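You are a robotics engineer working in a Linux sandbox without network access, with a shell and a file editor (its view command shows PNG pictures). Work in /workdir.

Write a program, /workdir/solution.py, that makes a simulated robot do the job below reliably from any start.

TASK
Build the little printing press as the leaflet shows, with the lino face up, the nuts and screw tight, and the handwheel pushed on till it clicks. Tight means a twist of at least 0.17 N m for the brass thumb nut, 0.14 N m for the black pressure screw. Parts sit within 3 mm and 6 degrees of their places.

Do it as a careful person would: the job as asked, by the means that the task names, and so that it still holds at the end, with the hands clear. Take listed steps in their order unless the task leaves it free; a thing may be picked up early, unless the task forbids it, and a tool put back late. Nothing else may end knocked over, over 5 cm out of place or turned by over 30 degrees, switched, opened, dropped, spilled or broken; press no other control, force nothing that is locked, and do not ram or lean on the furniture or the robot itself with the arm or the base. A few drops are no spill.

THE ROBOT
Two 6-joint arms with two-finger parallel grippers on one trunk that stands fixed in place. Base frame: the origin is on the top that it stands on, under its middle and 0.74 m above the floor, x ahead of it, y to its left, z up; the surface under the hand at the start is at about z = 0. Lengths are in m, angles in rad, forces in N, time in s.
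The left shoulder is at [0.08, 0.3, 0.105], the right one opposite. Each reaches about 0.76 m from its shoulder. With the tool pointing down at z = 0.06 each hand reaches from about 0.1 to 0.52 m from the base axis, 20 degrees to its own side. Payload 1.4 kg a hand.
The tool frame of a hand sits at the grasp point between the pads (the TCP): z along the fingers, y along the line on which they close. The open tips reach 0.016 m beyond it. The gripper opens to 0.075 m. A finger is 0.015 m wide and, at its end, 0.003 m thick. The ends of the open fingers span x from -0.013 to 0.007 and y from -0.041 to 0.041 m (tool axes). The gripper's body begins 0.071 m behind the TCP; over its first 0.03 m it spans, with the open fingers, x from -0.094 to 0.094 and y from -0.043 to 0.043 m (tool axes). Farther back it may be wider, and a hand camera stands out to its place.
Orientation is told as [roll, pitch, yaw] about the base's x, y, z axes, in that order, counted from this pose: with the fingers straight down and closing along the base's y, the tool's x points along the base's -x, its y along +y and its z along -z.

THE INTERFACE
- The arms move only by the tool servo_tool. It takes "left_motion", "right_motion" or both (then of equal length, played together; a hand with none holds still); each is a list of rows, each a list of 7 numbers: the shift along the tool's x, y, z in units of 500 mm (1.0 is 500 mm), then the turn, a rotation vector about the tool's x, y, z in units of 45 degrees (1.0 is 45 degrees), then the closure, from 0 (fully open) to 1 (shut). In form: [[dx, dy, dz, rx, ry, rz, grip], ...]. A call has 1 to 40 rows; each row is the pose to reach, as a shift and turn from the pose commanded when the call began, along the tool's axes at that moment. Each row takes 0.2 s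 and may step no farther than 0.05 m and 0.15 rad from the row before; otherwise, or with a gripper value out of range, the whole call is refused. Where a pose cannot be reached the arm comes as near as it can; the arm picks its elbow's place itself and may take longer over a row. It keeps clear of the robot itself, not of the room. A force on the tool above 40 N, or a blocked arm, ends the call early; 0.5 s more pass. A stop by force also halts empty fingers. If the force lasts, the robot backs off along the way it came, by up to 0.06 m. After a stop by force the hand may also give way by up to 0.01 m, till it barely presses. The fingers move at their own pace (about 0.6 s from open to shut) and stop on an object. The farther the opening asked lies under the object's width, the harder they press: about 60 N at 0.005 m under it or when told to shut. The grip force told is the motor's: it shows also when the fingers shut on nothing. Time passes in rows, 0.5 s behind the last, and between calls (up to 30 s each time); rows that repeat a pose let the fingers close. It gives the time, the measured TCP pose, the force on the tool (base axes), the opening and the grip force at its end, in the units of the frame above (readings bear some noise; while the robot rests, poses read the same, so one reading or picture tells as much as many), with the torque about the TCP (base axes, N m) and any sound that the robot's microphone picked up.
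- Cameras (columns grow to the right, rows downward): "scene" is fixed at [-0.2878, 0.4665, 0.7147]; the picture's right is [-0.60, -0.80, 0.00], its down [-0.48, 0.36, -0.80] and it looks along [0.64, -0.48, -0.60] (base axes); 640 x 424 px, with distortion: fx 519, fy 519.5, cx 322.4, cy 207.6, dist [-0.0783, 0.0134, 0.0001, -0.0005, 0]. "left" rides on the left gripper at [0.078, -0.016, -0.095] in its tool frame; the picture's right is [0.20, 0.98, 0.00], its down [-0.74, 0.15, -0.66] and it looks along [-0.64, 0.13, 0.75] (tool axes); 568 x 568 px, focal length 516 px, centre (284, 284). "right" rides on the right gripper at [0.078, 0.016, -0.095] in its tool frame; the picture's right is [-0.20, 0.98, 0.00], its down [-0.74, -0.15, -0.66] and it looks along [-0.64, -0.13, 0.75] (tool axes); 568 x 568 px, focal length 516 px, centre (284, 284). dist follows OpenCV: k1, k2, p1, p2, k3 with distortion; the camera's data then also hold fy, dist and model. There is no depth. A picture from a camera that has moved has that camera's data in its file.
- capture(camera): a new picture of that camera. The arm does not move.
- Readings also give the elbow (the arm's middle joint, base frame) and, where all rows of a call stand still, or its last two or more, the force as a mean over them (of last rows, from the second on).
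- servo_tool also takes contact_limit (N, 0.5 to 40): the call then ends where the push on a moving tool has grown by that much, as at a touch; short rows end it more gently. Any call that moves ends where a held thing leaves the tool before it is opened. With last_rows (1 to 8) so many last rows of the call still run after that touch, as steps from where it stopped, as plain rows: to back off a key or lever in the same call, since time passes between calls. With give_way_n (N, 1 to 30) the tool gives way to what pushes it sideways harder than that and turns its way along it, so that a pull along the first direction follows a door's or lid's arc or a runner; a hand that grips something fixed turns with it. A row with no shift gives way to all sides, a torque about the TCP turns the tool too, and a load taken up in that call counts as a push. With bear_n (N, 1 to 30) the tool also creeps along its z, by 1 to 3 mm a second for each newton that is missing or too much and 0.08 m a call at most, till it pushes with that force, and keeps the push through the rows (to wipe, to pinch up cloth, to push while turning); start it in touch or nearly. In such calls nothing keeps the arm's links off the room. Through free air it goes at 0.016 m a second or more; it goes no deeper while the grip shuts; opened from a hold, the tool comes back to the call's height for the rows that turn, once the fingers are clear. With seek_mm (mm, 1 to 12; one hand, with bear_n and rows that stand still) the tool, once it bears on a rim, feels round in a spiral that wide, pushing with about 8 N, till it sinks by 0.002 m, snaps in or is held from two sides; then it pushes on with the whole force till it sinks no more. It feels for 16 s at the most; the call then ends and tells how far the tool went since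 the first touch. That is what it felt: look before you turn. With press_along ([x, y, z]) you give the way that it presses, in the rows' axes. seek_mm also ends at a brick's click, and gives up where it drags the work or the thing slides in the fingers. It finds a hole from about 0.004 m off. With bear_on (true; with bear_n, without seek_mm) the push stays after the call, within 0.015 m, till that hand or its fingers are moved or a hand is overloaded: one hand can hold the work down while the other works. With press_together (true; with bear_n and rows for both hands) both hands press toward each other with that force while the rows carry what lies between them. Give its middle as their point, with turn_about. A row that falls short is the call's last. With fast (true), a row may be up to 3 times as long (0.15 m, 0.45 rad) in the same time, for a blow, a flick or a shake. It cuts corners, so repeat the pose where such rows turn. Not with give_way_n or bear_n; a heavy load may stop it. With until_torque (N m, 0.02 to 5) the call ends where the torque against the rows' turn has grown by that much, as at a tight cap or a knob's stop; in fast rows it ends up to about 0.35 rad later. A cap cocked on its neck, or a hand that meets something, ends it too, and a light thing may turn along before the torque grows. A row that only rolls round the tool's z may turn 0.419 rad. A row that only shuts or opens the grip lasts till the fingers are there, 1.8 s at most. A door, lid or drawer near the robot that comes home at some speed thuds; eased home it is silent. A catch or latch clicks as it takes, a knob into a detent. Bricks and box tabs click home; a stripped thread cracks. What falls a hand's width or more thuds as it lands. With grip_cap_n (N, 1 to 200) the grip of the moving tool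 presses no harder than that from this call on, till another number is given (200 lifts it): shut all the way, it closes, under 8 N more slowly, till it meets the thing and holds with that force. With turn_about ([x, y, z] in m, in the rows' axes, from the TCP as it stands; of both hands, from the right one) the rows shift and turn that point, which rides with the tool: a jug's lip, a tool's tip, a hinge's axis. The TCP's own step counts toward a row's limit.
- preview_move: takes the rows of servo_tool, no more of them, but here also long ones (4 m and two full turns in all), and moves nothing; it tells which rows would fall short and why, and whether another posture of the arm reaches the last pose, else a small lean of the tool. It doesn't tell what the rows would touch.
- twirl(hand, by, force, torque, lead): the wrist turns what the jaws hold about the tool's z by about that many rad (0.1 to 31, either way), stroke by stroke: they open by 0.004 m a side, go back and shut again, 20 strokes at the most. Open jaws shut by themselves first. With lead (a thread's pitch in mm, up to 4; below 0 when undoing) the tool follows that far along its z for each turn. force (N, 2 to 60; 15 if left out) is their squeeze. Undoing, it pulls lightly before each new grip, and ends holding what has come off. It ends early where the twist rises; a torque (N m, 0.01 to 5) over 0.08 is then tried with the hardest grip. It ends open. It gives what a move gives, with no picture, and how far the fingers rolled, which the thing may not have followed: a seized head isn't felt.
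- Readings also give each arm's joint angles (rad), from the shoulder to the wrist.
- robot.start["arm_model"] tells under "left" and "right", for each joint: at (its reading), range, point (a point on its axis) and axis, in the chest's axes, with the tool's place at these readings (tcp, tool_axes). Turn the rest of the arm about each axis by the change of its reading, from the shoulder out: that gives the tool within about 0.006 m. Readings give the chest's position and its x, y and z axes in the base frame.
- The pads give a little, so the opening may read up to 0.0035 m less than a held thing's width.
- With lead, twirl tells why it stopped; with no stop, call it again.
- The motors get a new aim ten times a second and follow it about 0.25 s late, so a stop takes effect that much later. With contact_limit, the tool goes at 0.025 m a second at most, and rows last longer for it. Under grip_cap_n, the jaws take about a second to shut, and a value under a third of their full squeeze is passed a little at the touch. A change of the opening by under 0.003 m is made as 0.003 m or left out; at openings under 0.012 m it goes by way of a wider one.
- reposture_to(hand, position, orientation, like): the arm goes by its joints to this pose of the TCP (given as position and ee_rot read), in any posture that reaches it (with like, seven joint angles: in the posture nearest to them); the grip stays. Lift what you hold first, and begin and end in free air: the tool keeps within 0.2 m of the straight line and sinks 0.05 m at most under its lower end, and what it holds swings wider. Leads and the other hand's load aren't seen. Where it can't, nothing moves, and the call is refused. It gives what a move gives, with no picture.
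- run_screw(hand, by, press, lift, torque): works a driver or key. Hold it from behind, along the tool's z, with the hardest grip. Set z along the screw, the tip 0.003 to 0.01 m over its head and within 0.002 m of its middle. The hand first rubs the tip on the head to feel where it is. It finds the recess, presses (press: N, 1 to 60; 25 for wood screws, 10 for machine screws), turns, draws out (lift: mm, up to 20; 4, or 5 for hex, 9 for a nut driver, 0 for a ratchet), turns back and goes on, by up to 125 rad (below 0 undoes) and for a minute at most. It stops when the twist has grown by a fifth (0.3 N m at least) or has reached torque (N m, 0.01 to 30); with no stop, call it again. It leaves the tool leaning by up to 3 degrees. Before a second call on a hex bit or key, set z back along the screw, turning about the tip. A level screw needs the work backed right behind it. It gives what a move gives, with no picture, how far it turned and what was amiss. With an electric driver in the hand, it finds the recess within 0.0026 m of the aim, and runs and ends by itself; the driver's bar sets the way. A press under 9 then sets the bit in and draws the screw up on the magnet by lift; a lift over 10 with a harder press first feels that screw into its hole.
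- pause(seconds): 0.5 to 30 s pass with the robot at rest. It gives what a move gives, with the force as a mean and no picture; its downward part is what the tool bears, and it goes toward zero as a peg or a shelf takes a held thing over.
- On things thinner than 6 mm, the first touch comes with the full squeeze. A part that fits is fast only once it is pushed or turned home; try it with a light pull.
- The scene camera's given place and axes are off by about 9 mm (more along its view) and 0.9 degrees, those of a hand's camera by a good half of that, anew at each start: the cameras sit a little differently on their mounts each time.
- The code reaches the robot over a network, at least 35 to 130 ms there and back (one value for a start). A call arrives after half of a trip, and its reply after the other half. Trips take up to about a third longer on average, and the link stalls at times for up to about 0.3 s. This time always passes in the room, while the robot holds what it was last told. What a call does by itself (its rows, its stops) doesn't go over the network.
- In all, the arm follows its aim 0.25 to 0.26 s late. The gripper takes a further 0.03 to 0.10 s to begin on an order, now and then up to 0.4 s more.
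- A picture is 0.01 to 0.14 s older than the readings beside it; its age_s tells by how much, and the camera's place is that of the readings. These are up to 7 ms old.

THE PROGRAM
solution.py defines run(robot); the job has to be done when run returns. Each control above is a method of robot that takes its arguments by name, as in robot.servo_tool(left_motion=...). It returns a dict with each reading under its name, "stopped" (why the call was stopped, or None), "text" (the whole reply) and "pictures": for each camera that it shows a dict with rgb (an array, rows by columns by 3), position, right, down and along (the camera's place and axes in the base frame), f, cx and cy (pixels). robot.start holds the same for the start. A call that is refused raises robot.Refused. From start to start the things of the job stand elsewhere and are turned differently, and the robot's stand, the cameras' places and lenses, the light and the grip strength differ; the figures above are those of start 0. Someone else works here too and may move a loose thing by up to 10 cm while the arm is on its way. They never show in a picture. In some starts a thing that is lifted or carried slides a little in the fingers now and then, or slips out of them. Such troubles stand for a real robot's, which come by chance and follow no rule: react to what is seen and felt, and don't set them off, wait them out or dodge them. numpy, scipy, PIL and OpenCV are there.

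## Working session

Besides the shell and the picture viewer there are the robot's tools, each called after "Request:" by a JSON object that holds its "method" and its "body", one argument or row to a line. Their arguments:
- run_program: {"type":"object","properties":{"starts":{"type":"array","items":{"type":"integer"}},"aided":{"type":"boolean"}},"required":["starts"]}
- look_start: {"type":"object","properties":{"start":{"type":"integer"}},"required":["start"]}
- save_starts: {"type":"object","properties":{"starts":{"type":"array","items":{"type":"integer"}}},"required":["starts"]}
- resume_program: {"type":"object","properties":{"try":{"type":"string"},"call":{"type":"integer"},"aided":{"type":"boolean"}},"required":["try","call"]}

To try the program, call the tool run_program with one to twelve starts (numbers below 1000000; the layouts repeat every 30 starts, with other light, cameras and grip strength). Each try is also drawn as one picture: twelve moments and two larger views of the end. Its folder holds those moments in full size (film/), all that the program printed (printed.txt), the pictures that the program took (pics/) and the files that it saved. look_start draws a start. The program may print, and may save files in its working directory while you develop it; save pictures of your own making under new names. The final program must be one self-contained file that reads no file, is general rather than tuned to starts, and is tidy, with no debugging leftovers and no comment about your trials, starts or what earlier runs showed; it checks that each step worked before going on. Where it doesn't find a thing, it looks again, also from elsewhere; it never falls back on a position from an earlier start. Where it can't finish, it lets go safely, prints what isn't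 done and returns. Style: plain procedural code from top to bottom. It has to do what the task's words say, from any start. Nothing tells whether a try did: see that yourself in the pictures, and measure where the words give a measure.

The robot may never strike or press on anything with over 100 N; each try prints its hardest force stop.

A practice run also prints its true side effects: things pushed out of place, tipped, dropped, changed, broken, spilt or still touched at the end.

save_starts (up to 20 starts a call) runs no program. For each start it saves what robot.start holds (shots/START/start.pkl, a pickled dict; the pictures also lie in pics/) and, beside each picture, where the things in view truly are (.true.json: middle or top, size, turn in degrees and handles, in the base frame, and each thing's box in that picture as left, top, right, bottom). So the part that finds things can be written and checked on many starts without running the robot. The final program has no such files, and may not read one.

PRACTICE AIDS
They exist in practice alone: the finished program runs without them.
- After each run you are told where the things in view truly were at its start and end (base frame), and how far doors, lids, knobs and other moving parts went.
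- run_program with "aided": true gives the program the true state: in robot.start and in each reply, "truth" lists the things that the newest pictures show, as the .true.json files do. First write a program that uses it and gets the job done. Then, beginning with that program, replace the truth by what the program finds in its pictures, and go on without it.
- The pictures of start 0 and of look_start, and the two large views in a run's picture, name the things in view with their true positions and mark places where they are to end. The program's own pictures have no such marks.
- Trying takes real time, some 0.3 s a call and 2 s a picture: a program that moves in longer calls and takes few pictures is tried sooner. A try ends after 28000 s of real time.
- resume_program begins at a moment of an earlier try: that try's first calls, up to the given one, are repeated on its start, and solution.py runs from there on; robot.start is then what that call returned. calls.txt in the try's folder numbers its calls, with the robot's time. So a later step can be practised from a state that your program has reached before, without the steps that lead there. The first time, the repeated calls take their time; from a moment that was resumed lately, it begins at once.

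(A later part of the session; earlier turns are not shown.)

```bash
cd /workdir; cat src/c_vision.py src/c_with_search.py
```

```text
# ---------------------------------------------------------------- pictures

def make_view(shot, pose):
    """A picture with its camera's pose. The image is scaled so that its grain is about one."""
    rgb = shot["rgb"].astype(np.float32)
    image = np.sqrt(cv2.GaussianBlur(rgb, (0, 0), 0.7) + 4)
    grain = np.median(length(image[:, 2:] - image[:, :-2]))
    return Record(rgb=rgb, image=image / max(grain, 0.05), pose=pose, f=shot["f"], size=np.array(rgb.shape[1::-1]),
                  centre=np.array([shot["cx"], shot["cy"]]) - 0.5, white=np.median(rgb, axis=(0, 1)),
                  screens=[], balls=np.zeros((0, 4)), maps={}, blurred={})


def project(view, points):
    """Pixels of points that are given in the camera's axes."""
    return points[..., :2] / np.maximum(points[..., 2:], 1e-3) * view.f + view.centre


def look_up(image, pixels):
    pixels = pixels.astype(np.float32).reshape(len(pixels), -1, 2)
    return cv2.remap(image, pixels[..., 0], pixels[..., 1], cv2.INTER_LINEAR, borderMode=cv2.BORDER_REPLICATE)


def outline(shape, eye):
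    """The edge samples that an eye sees on the shape alone."""
    towards = eye - shape.edges[:, :3]
    one, two = (np.sum(towards * shape.edges[:, k:k + 3], axis=1) > 0 for k in (6, 9))
    edges = shape.edges[(one ^ two) | (one & two & shape.sharp)]
    return edges[~hidden(shape, eye, edges[:, :3])]


def facing_skin(shape, eye):
    index = np.nonzero(np.sum(unit(eye - shape.skin[:, :3]) * shape.skin[:, 3:], axis=1) > 0.15)[0]
    return index[~hidden(shape, eye, shape.skin[index, :3])]


def in_sight(view, thing, points, screens):
    """Which points of a thing lie in the picture and behind none of the screens."""
    placed = apply(thing.pose, points)
    local = apply(invert(view.pose), placed)
    pixels = project(view, local)
    clear = (pixels > 4).all(1) & (pixels < view.size - 5).all(1) & (local[:, 2] > 0.02)
    eye = view.pose[:3, 3]
    rays, reach = unit(placed - eye), length(placed - eye)[:, None]
    ahead = rays @ (view.balls[:, :3] - eye).T
    clear &= ~((length(view.balls[:, :3] - eye) ** 2 - ahead ** 2 < view.balls[:, 3] ** 2) & (ahead > 0) & (ahead < reach)).any(1)
    for screen in screens:
        middle = apply(screen.pose, screen.shape.centre) - eye
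        near = clear & (middle @ middle - (rays @ middle) ** 2 < (screen.shape.radius + 2 * MM) ** 2)
        if screen is not thing and near.any():
            back = invert(screen.pose)
            clear[near] = ~hidden(screen.shape, apply(back, eye), apply(back, placed[near]), screen.swell)
    return clear


def screens_of(view, things):
    """What may hide something in a view: the given things, and the hands as they stood then."""
    return list(things) + [Record(shape=shape, pose=view.pose @ pose, swell=swell) for shape, pose, swell in view.screens]


def edge_pixels(view, relative, edges):
    """Camera points, pixels and image normals of edge samples."""
    points = apply(relative, edges[:, :3])
    pixels = project(view, points)
    along = unit(project(view, points + 0.1 * MM * edges[:, 3:6] @ relative[:3, :3].T) - pixels)
    return points, pixels, along[:, ::-1] * [1, -1]


def seen_edges(view, thing, things):
    edges = outline(thing.shape, apply(invert(thing.pose), view.pose[:3, 3]))
    return edges[in_sight(view, thing, edges[:, :3], screens_of(view, things))]


def coarseness(view, shape, points):
    """How many pixels a shape's knurls span in a picture."""
    return int(np.clip(shape.rough * view.f / points[:, 2].mean() + 0.5, 1, 4))


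def match_edges(view, pixels, normals, width, coarse):
    """For each sample: the offset to the likeliest edge across it, in units of coarse pixels, and how good that edge is."""
    if coarse not in view.blurred:
        view.blurred[coarse] = cv2.GaussianBlur(view.image, (0, 0), 0.01 + 0.7 * np.sqrt(coarse ** 2 - 1))
    reach = int(max(3, 2.5 * width))
    offsets = np.arange(-reach - 1, reach + 1.01, 0.5)
    line = pixels[:, None] + offsets[:, None] * normals[:, None] * coarse
    aside = normals[:, None, ::-1] * [coarse, -coarse]
    strands = [look_up(view.blurred[coarse], line + k * aside) for k in (-2, 0, 2)]
    profile = sum(strands) / 3
    across = length(profile[:, 3:-1] - profile[:, 1:-3])
    along = length((strands[2] - strands[0])[:, 2:-2]) / 4
    offsets = offsets[2:-2]
    peak = np.zeros_like(across)
    peak[:, 1:-1] = (across[:, 1:-1] > across[:, :-2]) & (across[:, 1:-1] >= across[:, 2:])
    worth = peak * across ** 2 / (across ** 2 + 2 + 2 * along ** 2) * np.exp(-0.5 * (offsets / width) ** 2)
    best, rows = worth.argmax(1).clip(1, len(offsets) - 2), np.arange(len(pixels))
    a, b, c = (across[rows, best + k] for k in (-1, 0, 1))
    return offsets[best] + 0.25 * np.clip((a - c) / np.minimum(a - 2 * b + c, -1e-6), -2, 2), worth[rows, best]


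def tie(first, on_first, second, on_second, spread):
    """A belief that two places coincide, within spread (mm and degrees, in their own axes)."""
    return first, on_first, second, on_second, 1 / (np.array(spread) * np.repeat([MM, PI / 180], 3))


def adjust(free, sights, ties, things, widths):
    """Moves the free views and things till the edges of all sights (view, thing) lie on the pictures' edges.

    Gives the covariance of the first of them, in its own axes."""
    place = {id(item): slice(6 * k, 6 * k + 6) for k, item in enumerate(free)}

    def spread_out(*parts):
        rows = np.zeros((len(parts[0][1]), 6 * len(free)))
        for item, columns in parts:
            if id(item) in place:
                rows[:, place[id(item)]] += columns
        return rows

    for round_, width in enumerate(widths):
        if round_ % 2 == 0:
            samples = [seen_edges(view, thing, things) for view, thing in sights]
        slopes, misses, worths = [np.zeros((0, 6 * len(free)))], [[]], [[]]
        for (view, thing), edges in zip(sights, samples):
            if len(edges) < 6:
                continue
            relative = invert(view.pose) @ thing.pose
            points, pixels, normals = edge_pixels(view, relative, edges)
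            coarse = coarseness(view, thing.shape, points)
            miss, worth = match_edges(view, pixels, normals, width, coarse)
            pull = np.c_[normals, -np.sum(normals * points[:, :2], axis=1) / points[:, 2]] * view.f / coarse / points[:, 2:]
            own = pull @ relative[:3, :3]
            slopes.append(spread_out((thing, np.c_[own, np.cross(edges[:, :3], own)]),
                                     (view, -np.c_[pull, np.cross(points, pull)])))
            misses.append(miss)
            worths.append(worth / max(1, width / 1.5) ** 2)
        slopes, misses, worths = np.vstack(slopes), np.concatenate(misses), np.concatenate(worths)
        stiffness, drive = np.eye(6 * len(free)) * 1e-3, np.zeros(6 * len(free))
        for first, on_first, second, on_second, weights in ties:
            rows = weights[:, None] * spread_out((first, -adjoint(invert(on_first))), (second, adjoint(invert(on_second))))
            stiffness += rows.T @ rows
            drive -= rows.T @ (weights * twist(invert(first.pose @ on_first) @ second.pose @ on_second))
        step = np.zeros(6 * len(free))
        for _ in range(4):
            weighted = slopes.T * (worths / (1 + ((misses - slopes @ step) / (0.5 * width)) ** 2))
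            step = np.linalg.solve(weighted @ slopes + stiffness, weighted @ misses + drive)
        for item in free:
            item.pose = item.pose @ untwist(step[place[id(item)]])
    return invert(weighted @ slopes + stiffness)[:6, :6]


def fit_score(view, thing, things):
    """How well the picture bears out a thing's edges, most of all its silhouette, and the share of them in sight."""
    eye = apply(invert(thing.pose), view.pose[:3, 3])
    whole = outline(thing.shape, eye)
    edges = whole[in_sight(view, thing, whole[:, :3], screens_of(view, things))]
    if len(edges) < 12:
        return 0, 0
    points, pixels, normals = edge_pixels(view, invert(view.pose) @ thing.pose, edges)
    misses, worths = match_edges(view, pixels, normals, 3, coarseness(view, thing.shape, points))
    hits = worths * (np.abs(misses) < 1.2)
    rim = np.prod([np.sum((eye - edges[:, :3]) * edges[:, k:k + 3], axis=1) for k in (6, 9)], axis=0) < 0
    present = np.average(np.minimum(hits / 0.5, 1), weights=0.3 + rim)
    return 0.4 * hits.sum() / (worths.sum() + 0.1) + 0.6 * present, len(edges) / len(whole)

# ---------------------------------------------------------------- searching pictures

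TINTS = ["green", "bronze", "brass", "black", "red", "steel", "wood", "print"]
BORDER = 100


def ramp(values, none, full):
    return np.clip((values - none) / (full - none), 0, 1)


def tint_fits(view, colours):
    """For each tint, how well the colours fit it."""
    red, light, blue = np.moveaxis(np.log((colours + 3) / (view.white + 3)), -1, 0)
    warm, yellow = red - light, light - blue
    plain = ramp(np.abs(warm - 0.03) + np.abs(yellow) + 0.06 * np.minimum(light, 0), 0.22, 0.1)
    return [ramp(warm, -0.08, -0.2), ramp(yellow, 0.3, 0.55) * ramp(yellow - warm, 0.05, 0.25),
            ramp(yellow, 0.3, 0.5) * ramp(yellow - 1.6 * warm, -0.05, 0.2), plain * ramp(light, -0.25, -0.6),
            ramp(warm - yellow, 0.15, 0.45), plain * ramp(light, -1.3, -0.7), ramp(warm, 0.12, 0.25) * ramp(yellow, 0.1, 0.25),
            ramp(warm, 0.015, 0.05) * ramp(yellow, 0.2, 0.11)]


def tint_score(view, thing, things):
    """How well the picture bears out a thing's colours."""
    shape = thing.shape
    index = facing_skin(shape, apply(invert(thing.pose), view.pose[:3, 3]))
    index = index[in_sight(view, thing, shape.skin[index, :3], screens_of(view, things))]
    if len(index) < 4:
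        return 0
    pixels = project(view, apply(invert(view.pose) @ thing.pose, shape.skin[index, :3]))
    fits = tint_fits(view, look_up(cv2.blur(view.rgb, (3, 3)), pixels)[:, 0])
    return np.mean([fits[TINTS.index(tint)][k] for k, tint in enumerate(shape.tint[index])])


def edge_maps(view, size):
    """For eight directions, how clearly an edge runs by each pixel."""
    small = cv2.resize(view.image, size, interpolation=cv2.INTER_AREA)
    right, down = cv2.Sobel(small, -1, 1, 0) / 8, cv2.Sobel(small, -1, 0, 1) / 8
    cosine, sine = (right ** 2 - down ** 2).sum(2), (2 * right * down).sum(2)
    power = np.hypot(cosine, sine) + 1e-6
    crest = np.maximum(np.sqrt(power) - 0.8 * cv2.blur(np.sqrt(power), (7, 7)), 0) ** 2
    fits = [np.maximum(0, (cosine * np.cos(turn) + sine * np.sin(turn)) / power) ** 2 for turn in np.arange(8) * PI / 4]
    return [cv2.GaussianBlur(cv2.dilate(fit * crest / (crest + 0.25), np.ones((3, 3))), (0, 0), 0.8) for fit in fits]


def feature_maps(view, shrink):
    """Edge and tint maps at a reduced size, with a neutral value on the fingers and round the picture."""
    if shrink not in view.maps:
        size = tuple(view.size // shrink)
        maps = np.array(edge_maps(view, size) + tint_fits(view, cv2.resize(view.rgb, size, interpolation=cv2.INTER_AREA)), np.float32)
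        covered = np.zeros(size[::-1], np.uint8)
        for shape, pose, _ in view.screens[:1]:
            for solid in shape.solids:
                cv2.fillConvexPoly(covered, cv2.convexHull((project(view, apply(pose, solid)) / shrink).astype(np.int32)), 1)
        maps[:, cv2.dilate(covered, np.ones((3, 3))) > 0] = 0.3
        view.maps[shrink] = np.pad(maps, ((0, 0), (BORDER, BORDER), (BORDER, BORDER)), constant_values=0.3)
    return view.maps[shrink]


def features(shape, eye):
    """A sample of the edges and skin that show from about this eye: points, edge directions and tint channels."""
    way = eye - shape.centre
    key = (*np.round(unit(way) * 8), length(way) < 4 * shape.radius)
    if key not in shape.outlines:
        chance = np.random.default_rng(0)
        edges, skin = outline(shape, eye), facing_skin(shape, eye)
        edges, skin = edges[np.resize(chance.permutation(len(edges)), 72)], np.resize(chance.permutation(skin), 24)
        shape.outlines[key] = (np.vstack([edges[:, :3], shape.skin[skin, :3]]), edges[:, 3:6],
                               [8 + TINTS.index(tint) for tint in shape.tint[skin]])
    return shape.outlines[key]


def slide(view, shape, poses, reach, coarsest=3):
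    """Shifts each pose by up to reach pixels to where it fits the picture best. Gives (score, pose), best first."""
    relative = invert(view.pose) @ poses
    middles = apply_all(relative, shape.centre[None])[:, 0]
    shrink = 2 ** int(np.clip(np.log2(shape.radius * view.f / length(middles[0]) / 13), 1, coarsest))
    points, directions, tints = map(np.array, zip(*[features(shape, invert(pose)[:3, 3]) for pose in relative]))
    pixels = project(view, apply_all(relative, points))
    along = project(view, apply_all(relative, points[:, :72] + 0.1 * MM * directions)) - pixels[:, :72]
    channels = np.hstack([np.round(np.arctan2(along[..., 1], along[..., 0]) * 8 / PI + 4).astype(int) % 8, tints])
    maps, reach = feature_maps(view, shrink), int(reach / shrink) + 1
    windows = np.lib.stride_tricks.sliding_window_view(maps, (2 * reach + 1,) * 2, axis=(1, 2))
    corners = (((pixels + 0.5) / shrink).astype(int) + BORDER - reach).clip(0, np.array(windows.shape[2:0:-1]) - 1)
    found = []
    for pose, middle, channel, corner in zip(relative, middles, channels, corners):
        scores = windows[channel, corner[:, 1], corner[:, 0]].mean(0)
        shift = np.array(np.unravel_index(scores.argmax(), scores.shape))[::-1] - reach
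        ray = np.append(middle[:2] / middle[2] + shift * shrink / view.f, 1)
        found.append((scores.max(), view.pose @ rigid(np.cross(unit(middle), unit(ray))) @ pose))
    return sorted(found, key=lambda entry: -entry[0])


def likely_shifts(view, things, screens, reach):
    """The three shifts of up to reach that best bring the edges of some things, taken together, onto the picture's."""
    seen = [edge_pixels(view, invert(view.pose) @ thing.pose, seen_edges(view, thing, screens)) for thing in things]
    points, _, normals = map(np.vstack, zip(*seen))
    if len(points) < 12:
        return []
    chosen = np.random.default_rng(0).permutation(len(points))[:250]
    points, normals = points[chosen], normals[chosen]
    across = np.linspace(-reach, reach, 2 * int(np.clip(reach * view.f / np.median(points[:, 2]) / 3, 2, 16)) + 1)
    shifts = box(across, across, np.linspace(-reach, reach, 9))
    maps = feature_maps(view, 2)
    cells = ((project(view, points + shifts[:, None]) + 0.5) / 2 + BORDER).astype(int).clip(0, maps.shape[1] - 1)
    channels = np.round(np.arctan2(normals[:, 1], normals[:, 0]) * 8 / PI).astype(int) % 8
    scores = maps[channels, cells[..., 1], cells[..., 0]].mean(1) - 0.03 * (length(shifts) / reach) ** 2
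    best = []
    for _ in range(3):
        best.append(shifts[scores.argmax()])
        scores[length(shifts - best[-1]) < reach / 3] = -1
    return [view.pose[:3, :3] @ shift for shift in best]


def resting(shape, up, height=0):
    """The pose of a shape that rests this way up, with its middle over the origin."""
    pose = rigid(unit(np.cross(up, Z) + 1e-6 * X) * angle_between(up, Z)) @ moved(-shape.centre)
    return moved((height - apply(pose, shape.corners)[:, 2].min()) * Z) @ pose


def rest_poses(kind, ups, step=10):
    """The different looking poses of a kind on a level top."""
    poses = []
    for up in ups:
        upright = abs(up @ kind.axis) > 0.99
        turns = np.arange(0, 360 / len(kind.twins) if upright else 360, 360 if upright and kind.round else step)
        poses += list(spin(2, np.radians(turns)) @ resting(kind.shape, up))
    return np.array(poses)


def search(view, kind, height, wanted):
    """Likely poses of a kind on a top at this height, at the places that are wanted. Gives (score, pose), best first."""
    found = []
    poses, eye = rest_poses(kind, kind.ups), view.pose[:3, 3]
    fitting = feature_maps(view, 4)[8 + TINTS.index(kind.tint), BORDER:, BORDER:]
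    for pixel in itertools.product(range(55, view.size[0], 92), range(55, 400, 92)):
        ray = view.pose[:3, :3] @ np.append((pixel - view.centre) / view.f, 1)
        place = eye + ray * (eye[2] - height - kind.shape.centre[2]) / max(-ray[2], 0.01)
        column, row = np.array(pixel) // 4
        if wanted(place) and (fitting[max(row - 14, 0):row + 14, max(column - 14, 0):column + 14] > 0.45).sum() > 8:
            found += slide(view, kind.shape, moved((*place[:2], height)) @ poses, 52)[:3]
    return sorted(found, key=lambda entry: -entry[0])
```

```bash
cd /workdir; cat src/f_looking.py src/g_finding.py
```

```text
# ---------------------------------------------------------------- looking with the hand cameras

ORIGIN = Record(pose=HERE)
BOARD_TOP = 0.006
ERROR_SPREAD = np.array([0.04] * 6 + [0.06] * 6 + [0.003, 0.003, 0.006] + [0.008] * 3)


def make_thing(shape, pose, kind=None):
    return Record(shape=shape, pose=pose, kind=kind, swell=-MM, state="loose" if kind and kind.grips else "fixed")


def middle_of(thing):
    return apply(thing.pose, thing.shape.centre)


def scenery():
    return world.fixtures[:2] + world.parts


def anchor(thing, spread, pose=None):
    """A belief that a thing's middle is about where it is now, or at this pose. spread is in the base's axes."""
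    pose = thing.pose if pose is None else pose
    place = moved(apply(pose, thing.shape.centre))
    return tie(ORIGIN, place, thing, invert(pose) @ place, spread)


def add_screens(view, arm, joints):
    """Tells a view where the robot is in its way."""
    partner = other(arm)
    view.screens = [(fingers_shape(round(arm.opening / MM)), invert(arm.eye), 0.7 * MM),
                    (hand_of(partner), invert(view.pose) @ tool_at(partner, partner.joints), 2 * MM)]
    middles = np.vstack([balls(each, at)[:len(ARM_BALLS)] for each, at in ((arm, joints), (partner, partner.joints))])
    view.balls = np.vstack([np.c_[middles, np.tile(RADII[:len(ARM_BALLS)], 2)], POLE])
    return view


def foreseen(arm, joints):
    """The view, without its picture, that an arm would have in a posture."""
    view = Record(pose=camera_at(arm, joints), f=arm.sample.f, size=arm.sample.size, centre=arm.sample.centre)
    return add_screens(view, arm, joints)


def snap(arm):
    """Takes a picture. Its white is the colour of the grey board."""
    shot = world.robot.capture(camera=arm.name)["pictures"][arm.name]
    view = add_screens(make_view(shot, camera_at(arm, arm.joints)), arm, arm.joints)
    view.arm, view.joints = arm, arm.joints
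    if world.fixtures:
        board = world.fixtures[1]
        points = box(np.arange(-160, 125, 10), np.arange(-370, 375, 10), [1.5]) * MM
        points = points[in_sight(view, board, points, screens_of(view, scenery()))]
        if len(points) > 25:
            arm.white = np.median(look_up(view.rgb, project(view, apply(invert(view.pose) @ board.pose, points))), axis=(0, 1))
    view.white = view.white if arm.white is None else arm.white
    return view


def viewpoints(arm, targets, near, far, count=8000):
    """Random postures whose camera has a target above the fingers. Gives joints, camera poses and costs."""
    ways = unit(world.chance.normal(size=(count, 3)))
    ways[:, 2] = -np.abs(ways[:, 2])
    right = unit(np.cross(ways, world.chance.normal(size=(count, 3))))
    cameras = np.tile(HERE, (count, 1, 1))
    cameras[:, :3] = np.stack([right, np.cross(ways, right), ways, targets - ways * world.chance.uniform(near, far, (count, 1))], 2)
    cameras = cameras[(cameras[:, 2, 3] > 0.04) & (ways[:, 2] < -0.1)] @ rigid(-0.24 * X)
    joints = joints_for(arm, cameras @ invert(arm.eye))
    costs = strain(arm, joints, 0.06) + 0.15 * length(joints - arm.joints)
    return tuple(values[np.isfinite(costs)] for values in (joints, cameras, costs))


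def go_to_best(arm, joints, costs, judge):
    """Goes to the cheapest posture that has room, with what judge adds to its cost. Tells whether there is one."""
    ranked = []
    for k in np.argsort(costs)[:min(400, np.isfinite(costs).sum())]:
        room, lowest = clearance(arm, joints[k:k + 1])
        if room[0] > 1.2 * world.margin and lowest[0] > 0.03 + world.margin:
            ranked.append((costs[k] + judge(joints[k]), k))
            if len(ranked) == 30:
                break
    return any(manages(travel, arm, joints[k]) for _, k in sorted(ranked)[:4])


def share_in_sight(view, thing):
    whole = outline(thing.shape, apply(invert(thing.pose), view.pose[:3, 3]))[::3, :3]
    return in_sight(view, thing, whole, screens_of(view, scenery())).mean()


def look_at(arm, thing, near, far, dislike):
    """A picture of a thing, if there is a place to take it from. dislike rates postures by their joints and the ways to the camera."""
    for count, beyond in ((8000, 0), (40000, 0.08)):
        joints, cameras, costs = viewpoints(arm, middle_of(thing), near, far + beyond, count)
        ways = cameras[:, :3, 3] - middle_of(thing)
        costs += dislike(joints, unit(ways)) + 5 * length(ways)
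        if go_to_best(arm, joints, costs, lambda posture: 5 * (1 - share_in_sight(foreseen(arm, posture), thing))):
            return snap(arm)
    return None


def shaken(shape, poses, count, spread):
    """Each pose, and count more that stray from it by about spread."""
    strays = world.chance.normal(size=(count, 6)) * spread * np.repeat([MM, PI / 180], 3)
    return np.array([moved(stray[:3]) @ turned_about(apply(pose, shape.centre), stray[3:]) @ pose
                     for pose in poses for stray in np.vstack([np.zeros(6), strays])])


def best_fit(view, thing, poses, spread, reach=22):
    """Leaves a thing at the pose near these that fits a picture best. Gives its score and its share in sight."""
    fits = []
    starts = slide(view, thing.shape, shaken(thing.shape, poses, 12, np.minimum(spread, 5) * 0.7), reach, 1)
    for thing.pose in [pose for _, pose in starts[:3]] + [poses[0]]:
        belief = anchor(thing, spread)
        widest = np.clip(thing.shape.radius / length(middle_of(thing) - view.pose[:3, 3]) * 15, 2.5, 6)
        for _ in range(4):
            before = thing.pose
            adjust([thing], [(view, thing)], [belief], scenery(), np.geomspace(widest, 1, 8))
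            if length(apply(thing.pose, thing.shape.corners) - apply(before, thing.shape.corners)).max() < 2 * MM:
                break
        score, share = fit_score(view, thing, scenery())
        fits.append((score + 0.3 * tint_score(view, thing, scenery()), score, share, thing.pose))
        if fits[-1][0] > 1.17:
            break
    _, score, share, thing.pose = max(fits, key=lambda fit: fit[0])
    return score, share


# ---------------------------------------------------------------- calibration

def find_fingers(arm, views):
    """Finds where the camera sits on the hand, from the outline of the open fingers."""
    shape = Record(**vars(fingers_shape(round(FULL_OPENING / MM))))
    keep = (shape.edges[:, 2] > -0.038) & (np.abs(shape.edges[:, 5]) + (shape.edges[:, 2] > 0.0155) > 0.3)
    shape.edges, shape.sharp = shape.edges[keep], shape.sharp[keep]
    fingers = make_thing(shape, invert(arm.lens))
    belief = tie(ORIGIN, fingers.pose @ arm.lens, fingers, arm.lens, (4, 4, 6, 0.35, 0.35, 0.35))
    views = [Record(**{**vars(view), "pose": HERE, "screens": [], "balls": POLE[:0]}) for view in views]
    points, _, normals = edge_pixels(views[0], fingers.pose, seen_edges(views[0], fingers, []))
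    shifts = box(np.arange(-12, 12.1, 0.75), np.arange(-12, 12.1, 0.75), np.arange(-15, 15.1, 1.5)) * MM
    pixels, scores = project(views[0], points + shifts[:, None]), 0
    for view in views[:3]:
        slopes = np.dstack(np.gradient(cv2.GaussianBlur(view.image.mean(2), (0, 0), 1.7))[::-1])
        scores += np.abs(np.sum(look_up(slopes, pixels) * normals, axis=2)).clip(0, 3).mean(1)
    fingers.pose = moved(shifts[scores.argmax()]) @ fingers.pose
    adjust([fingers], [(view, fingers) for view in views], [belief], [], (4, 3, 2, 2, 1.5, 1, 1, 1))
    arm.eye = invert(fingers.pose)


def fit_arms():
    """Fits both arms' errors to all sightings of the frame, and the frame's place, too, till parts are placed by it."""
    def misses(values):
        frame = world.frame.pose @ untwist(values[36:])
        rows = [values[:36] / np.tile(ERROR_SPREAD, 2), frame[2, :2] / 0.002, [(frame[2, 3] - BOARD_TOP) / 0.002]]
        rows.append(values[36:] * 1e5 * bool(world.parts))
        for arm, errors in zip(world.arms, (values[:18], values[18:36])):
            if arm.sightings:
                joints, frames, weights = map(np.array, zip(*arm.sightings))
                off = frames @ invert(frame) @ modelled_camera(arm, joints, errors)
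                off = np.c_[off[:, :3, 3], (off[:, (2, 0, 1), (1, 2, 0)] - off[:, (1, 2, 0), (2, 0, 1)]) / 2]
                rows.append(np.einsum("nij,nj->ni", weights, off).ravel())
        return np.concatenate(rows)

    start = np.concatenate([arm.errors for arm in world.arms] + [np.zeros(6)])
    values = least_squares(misses, start, loss="soft_l1", f_scale=2, x_scale=0.01, max_nfev=15).x
    world.arms[0].errors, world.arms[1].errors = values[:18], values[18:36]
    for thing in world.fixtures:
        thing.pose = thing.pose @ untwist(values[36:])


def note_sighting(view):
    """Uses a view that stands rightly to the frame to calibrate the arm."""
    loose = tie(ORIGIN, view.pose, view, HERE, (20, 20, 20, 5, 5, 5))
    pose, covariance = view.pose, adjust([view], [(view, world.frame)], [loose], scenery(), (1,))
    covariance, view.pose = 9 * covariance + np.diag([MM] * 3 + [0.004] * 3) ** 2, pose
    view.arm.sightings.append((view.joints, invert(view.pose) @ world.frame.pose, invert(np.linalg.cholesky(covariance))))
    fit_arms()


def sight_frame(view):
    """Finds the frame near its known place in a picture, and calibrates with it."""
    frame, known = world.frame, world.frame.pose
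    poses = shaken(frame.shape, [known], 40, np.repeat([10, 4], 3) / np.sqrt(1 + len(view.arm.sightings)))
    score, share = best_fit(view, frame, [pose for _, pose in slide(view, frame.shape, poses, 80)[:4]], (30, 30, 30, 6, 6, 6))
    found, frame.pose = frame.pose, known
    if score > 0.73 and share > 0.4:
        view.pose = known @ invert(found) @ view.pose
        note_sighting(view)


def find_frame():
    """Looks over the table between the arms till the frame shows."""
    kind = make_kind("frame", frame_shape(), "green", [Z], [])
    for attempt in range(10):
        arm = world.arms[attempt % 2]
        park(other(arm))
        target = np.array([0.35, 0, 0.05]) + world.chance.normal(0, (0.03, 0.1, 0)) * (attempt > 1)
        joints, cameras, costs = viewpoints(arm, target, 0.36, 0.44)
        costs += 10 * length(cameras[:, :3, 3] - (0.2, 0.2 * arm.side, 0.36))
        go_to_best(arm, joints, costs, lambda posture: 0)
        view = snap(arm)
        found = search(view, kind, BOARD_TOP, lambda place: length(place - target) < 0.35)
        world.frame = make_thing(kind.shape, HERE, kind)
        if found and best_fit(view, world.frame, [pose for _, pose in found[:8]], (30, 30, 30, 8, 8, 8))[0] > 0.73:
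            pose = world.frame.pose if world.frame.pose[0, 0] > 0 else world.frame.pose @ rigid(PI * Z)
            world.fixtures = [world.frame, make_thing(board_shape(), pose), make_thing(surroundings_shape(), pose)]
            world.frame.pose = pose
            return note_sighting(view)
    raise Trouble("the press frame was not found")


def calibrate(arm):
    """Looks at the frame from postures that differ as much as they can."""
    park(other(arm))
    views = [arm.sample]

    def sameness(joints, ways):
        earlier = np.array([sighting[0] for sighting in arm.sightings] + [arm.joints])
        return 2 * np.exp(-length(joints[:, None] - earlier).min(1)) + 10 * np.maximum(0.4 - ways[:, 2], 0)

    for _ in range(20):
        view = look_at(arm, world.frame, 0.33 if len(arm.sightings) < 3 else 0.25, 0.4, sameness)
        if view:
            views.append(view)
            sight_frame(view)
        if len(arm.sightings) >= 7:
            return find_fingers(arm, views)
    raise Trouble("the %s camera does not make out the frame" % arm.name)

# ---------------------------------------------------------------- finding the parts

CELLS = box(np.arange(0, 600, 20), np.arange(-620, 621, 20), [20]) * MM


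def promise(places):
    """How likely a part lies at these places: most of all on the board, and between it and the robot."""
    board, surroundings = world.fixtures[1:]
    local = apply(invert(board.pose), places)
    beyond = np.maximum(np.abs(local[:, :2] - (-0.07, 0)) - (0.24, 0.41), 0)
    taken = (depth(surroundings.shape, local) < 0) | (np.abs(local[:, :2]) < (0.08, 0.05)).all(1)
    for base in [POLE[0]] + [arm.base for arm in world.arms]:
        taken |= length(places[:, :2] - base[:2]) < 0.06
    return np.exp(-length(beyond) / 0.02) * ~taken


def cells_in_sight(view):
    """The table's cells that a view shows well, with the room round them."""
    near = (length(CELLS - view.pose[:3, 3]) < 0.45) & (unit(view.pose[:3, 3] - CELLS)[:, 2] > 0.5)
    near[near] = in_sight(view, ORIGIN, CELLS[near], screens_of(view, [world.frame]))
    return cv2.erode(near.reshape(30, -1).astype(np.uint8), np.ones((3, 3))).ravel() > 0


def survey_view():
    """A picture of as much as possible of the table that still needs a look."""
    choices = []
    for arm in world.arms:
        targets = CELLS[world.chance.choice(len(CELLS), 4000, p=world.unseen / world.unseen.sum())]
        joints, cameras, costs = viewpoints(arm, targets, 0.27, 0.36, len(targets))
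        pixels = project(arm.sample, apply_all(invert(cameras), CELLS))
        ways = cameras[:, None, :3, 3] - CELLS
        shown = (np.abs(pixels - (284, 130)) < (240, 100)).all(2) & (length(ways) < 0.43) & (unit(ways)[..., 2] > 0.55)
        choices.append((arm, joints, costs, shown @ world.unseen * (1 + 0.5 * (arm is world.looker))))
    arm, joints, costs, worth = max(choices, key=lambda choice: choice[3].max(initial=0))
    world.looker, weights = arm, world.unseen * 15 / worth.max()
    park(other(arm))
    ranks = (costs - worth * 15 / worth.max()).argsort().argsort()
    go_to_best(arm, joints, ranks * 0.002, lambda posture: -weights @ cells_in_sight(foreseen(arm, posture)))
    view = snap(arm)
    world.unseen *= np.where(cells_in_sight(view), 0.1, 1)
    world.unseen *= 1 - 0.3 * np.exp(-(length(np.cross(unit(CELLS - view.pose[:3, 3]), view.pose[:3, 2])) / 0.4) ** 2)
    return view


def map_ground():
    """Notes the highest and the lowest level that a loose part can rest on, all over the table."""
    world.ground = widened(height_map(world.fixtures[:2] + [part for part in world.parts if part.state == "fitted"]), 5)
    world.floor = -widened(-height_map(world.fixtures[1:2]), 5)


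def credit(view, part, score, share):
    """How much a sighting of a loose part is worth: nothing where it cannot be one."""
    points = apply(part.pose, part.shape.hull_points)
    tint = tint_score(view, part, scenery())
    frame, _, surroundings = world.fixtures
    if score < 0.68 or share < 0.55 or tint < 0.35 or points[:, 2].min() < -0.012 or gap(frame.shape, frame.pose, part.shape, part.pose) < -0.003:
        return 0
    if depth(surroundings.shape, apply(invert(surroundings.pose), middle_of(part)[None]))[0] < -0.003:
        return 0
    floating = max(0, headroom(world.ground, points) - 0.005, -headroom(world.floor, points) - 0.003)
    misses = sum(kind is part.kind and length(place - middle_of(part)) < 0.015 for kind, place in world.mistakes)
    return max(0, score + 0.3 * tint + 0.15 * share + 0.06 * np.log2(part.shape.radius / 0.02) - 20 * floating - 0.05 * misses)


def missing(kind, parts):
    return sum(step.name == kind.name for step in STEPS) - sum(part.kind is kind for part in parts)


def note_part(part):
    """Lists a newly seen part, unless something better is known in its place or enough of its kind are."""
    rivals = [rival for rival in world.parts if rival.state != "held" and (
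        length(middle_of(rival) - middle_of(part)) < 0.015 or gap(rival.shape, rival.pose, part.shape, part.pose) < -0.004)]
    if not missing(part.kind, without(world.parts, rivals)):
        rivals += loose_parts(part.kind)[-1:] or [world.frame]
    if all(rival.state == "loose" and rival.credit < part.credit for rival in rivals):
        world.parts = without(world.parts, rivals) + [part]


def spot_parts(view, leniency=0):
    """Searches a picture for parts. With leniency, the missing kinds are sought leaning, too, and on weaker signs."""
    eye = view.pose[:3, 3]
    for kind in world.kinds.values():
        slack, tried = leniency * (missing(kind, world.parts) > 0), []
        found = search(view, kind, BOARD_TOP + 0.003, lambda place: length(place - eye) < 0.5 and abs(place[1]) < 0.65)
        found = [(apply(pose, kind.shape.centre), pose) for score, pose in found if score > (0.5 if slack else 0.58)]
        for place, guess in found:
            if len(tried) < 4 and all(length(place - earlier) > 0.03 for earlier in tried):
                tried.append(place)
                part = make_thing(kind.shape, HERE, kind)
                known, world.parts = world.parts, [rival for rival in world.parts if rival.state != "loose"]
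                fit = best_fit(view, part, [pose for near, pose in found if length(near - place) < 0.02][:3], (20, 20, 5, 8, 8, 20))
                part.credit = credit(view, part, *fit)
                if slack and part.credit < 1.1 and all(length(middle_of(rival) - place) > 0.02 for rival in known):
                    part.pose = guess
                    examine(view, part)
                world.parts = known
                if part.credit > 1.1 - slack:
                    note_part(part)


def loose_parts(kind):
    return sorted((part for part in world.parts if part.kind is kind and part.state == "loose"), key=lambda part: -part.credit)


def survey():
    """Looks over the table till it is covered and every part is known, so that none is in the way unseen."""
    leniency = 0
    for _ in range(24):
        if world.unseen.sum() < 0.1 * promise(CELLS).sum():
            if len(world.parts) == len(STEPS):
                return
            world.unseen, leniency = world.unseen + 0.01 * promise(CELLS), 0.01
        spot_parts(survey_view(), leniency)


def forget(part):
    """Takes a part off the list, and asks for a new look round the place where it was."""
    world.parts, part.state = without(world.parts, [part]), "lost"
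    near = np.exp(-(length(CELLS[:, :2] - middle_of(part)[:2]) / 0.12) ** 4)
    world.unseen = np.maximum(world.unseen, 3 * near * (promise(CELLS) > 0))


def doubt(part):
    """Forgets a part, and trusts later sightings in its place less."""
    world.mistakes.append((part.kind, middle_of(part)))
    forget(part)


def examine(view, part):
    """Fits a loose part anew on a close picture, whichever way up it lies. Tells whether it is there."""
    kind, guess = part.kind, part.pose
    height = apply(guess, kind.shape.corners)[:, 2].min()
    rests = [moved((*middle_of(part)[:2], height)) @ rest_poses(kind, [up]) for up in kind.ups]
    fits = []
    for groups in ([guess[None]] + rests, [shaken(kind.shape, poses, 12, np.array([0, 0, 0, 15, 15, 4])) for poses in rests]):
        for poses in groups:
            starts = [pose for _, pose in slide(view, kind.shape, poses, 60)[:3]] if len(poses) > 1 or kind.round else [guess]
            worth = credit(view, part, *best_fit(view, part, starts, (20, 20, 5, 10, 10, 20)))
            fits.append((worth + 0.1 * np.log(1 + len(seen_edges(view, part, []))) * (worth > 0), worth, part.pose))
        _, part.credit, pose = max(fits, key=lambda fit: fit[0])
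        if part.credit > 1.3:
            break
    part.pose = pose if part.credit else guess
    return part.credit > 0


def face_wheel(view, wheel):
    """Turns the handwheel's pose round unless its brass cap is on the right face. Tells whether a face shows."""
    way = unit(apply(invert(wheel.pose), view.pose[:3, 3]) - wheel.shape.centre)
    hub = lathe([(1.5, 0), (3, 0)], Y, -14 * Y * (way[1] < 0), sides=8) * MM
    if abs(way[1]) < 0.35 or not in_sight(view, wheel, hub, screens_of(view, scenery())).all():
        return False
    red, green, _ = np.median(look_up(view.rgb, project(view, apply(invert(view.pose) @ wheel.pose, hub)))[:, 0], axis=0) / view.white
    if (green > 0.45 * red) != (way[1] < 0):
        wheel.pose = wheel.pose @ turned_about(wheel.shape.centre, PI * Z)
    return True


def inspect(part):
    """Takes close looks at a loose part from different sides, till one is clear or two agree."""
    place, tried, poses = middle_of(part), [np.zeros(3)], []
    wheel = part.kind.name == "handwheel"
    arms = sorted(world.arms, key=lambda arm: abs(length(place - arm.base) - 0.3))

    def dislike(joints, ways):
        return 8 * (ways[:, 2] - 0.8) ** 2 + 2 * (ways @ np.array(tried).T).max(1) + 5 * wheel * (np.abs(ways @ part.pose[:3, 1]) < 0.5)

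    for arm in (arms[0], arms[0], arms[1], arms[0]):
        park(other(arm))
        view = look_at(arm, part, 0.16 + part.shape.radius, 0.22 + part.shape.radius, dislike)
        if not view:
            continue
        tried.append(unit(view.pose[:3, 3] - place))
        if examine(view, part) and (not wheel or face_wheel(view, part)):
            if part.credit > 1.23 or any(stray(part, pose) < 6 * MM for pose in poses):
                return True
            poses.append(part.pose)
        if len(tried) > 2 and not poses:
            break
    return False


def find(kind):
    """A loose part of this kind, seen from close by. The longer it takes, the wider and the more lenient the search."""
    for attempt in range(20):
        candidates = loose_parts(kind)
        if not candidates:
            world.unseen = world.unseen + 0.01 * promise(CELLS) ** (4 / (4 + attempt))
            spot_parts(survey_view(), 0.01 + 0.005 * attempt)
        elif inspect(candidates[0]):
            return candidates[0]
        else:
            doubt(candidates[0])
    world.mistakes = []
    raise Trouble("no %s was found" % kind.name)
```

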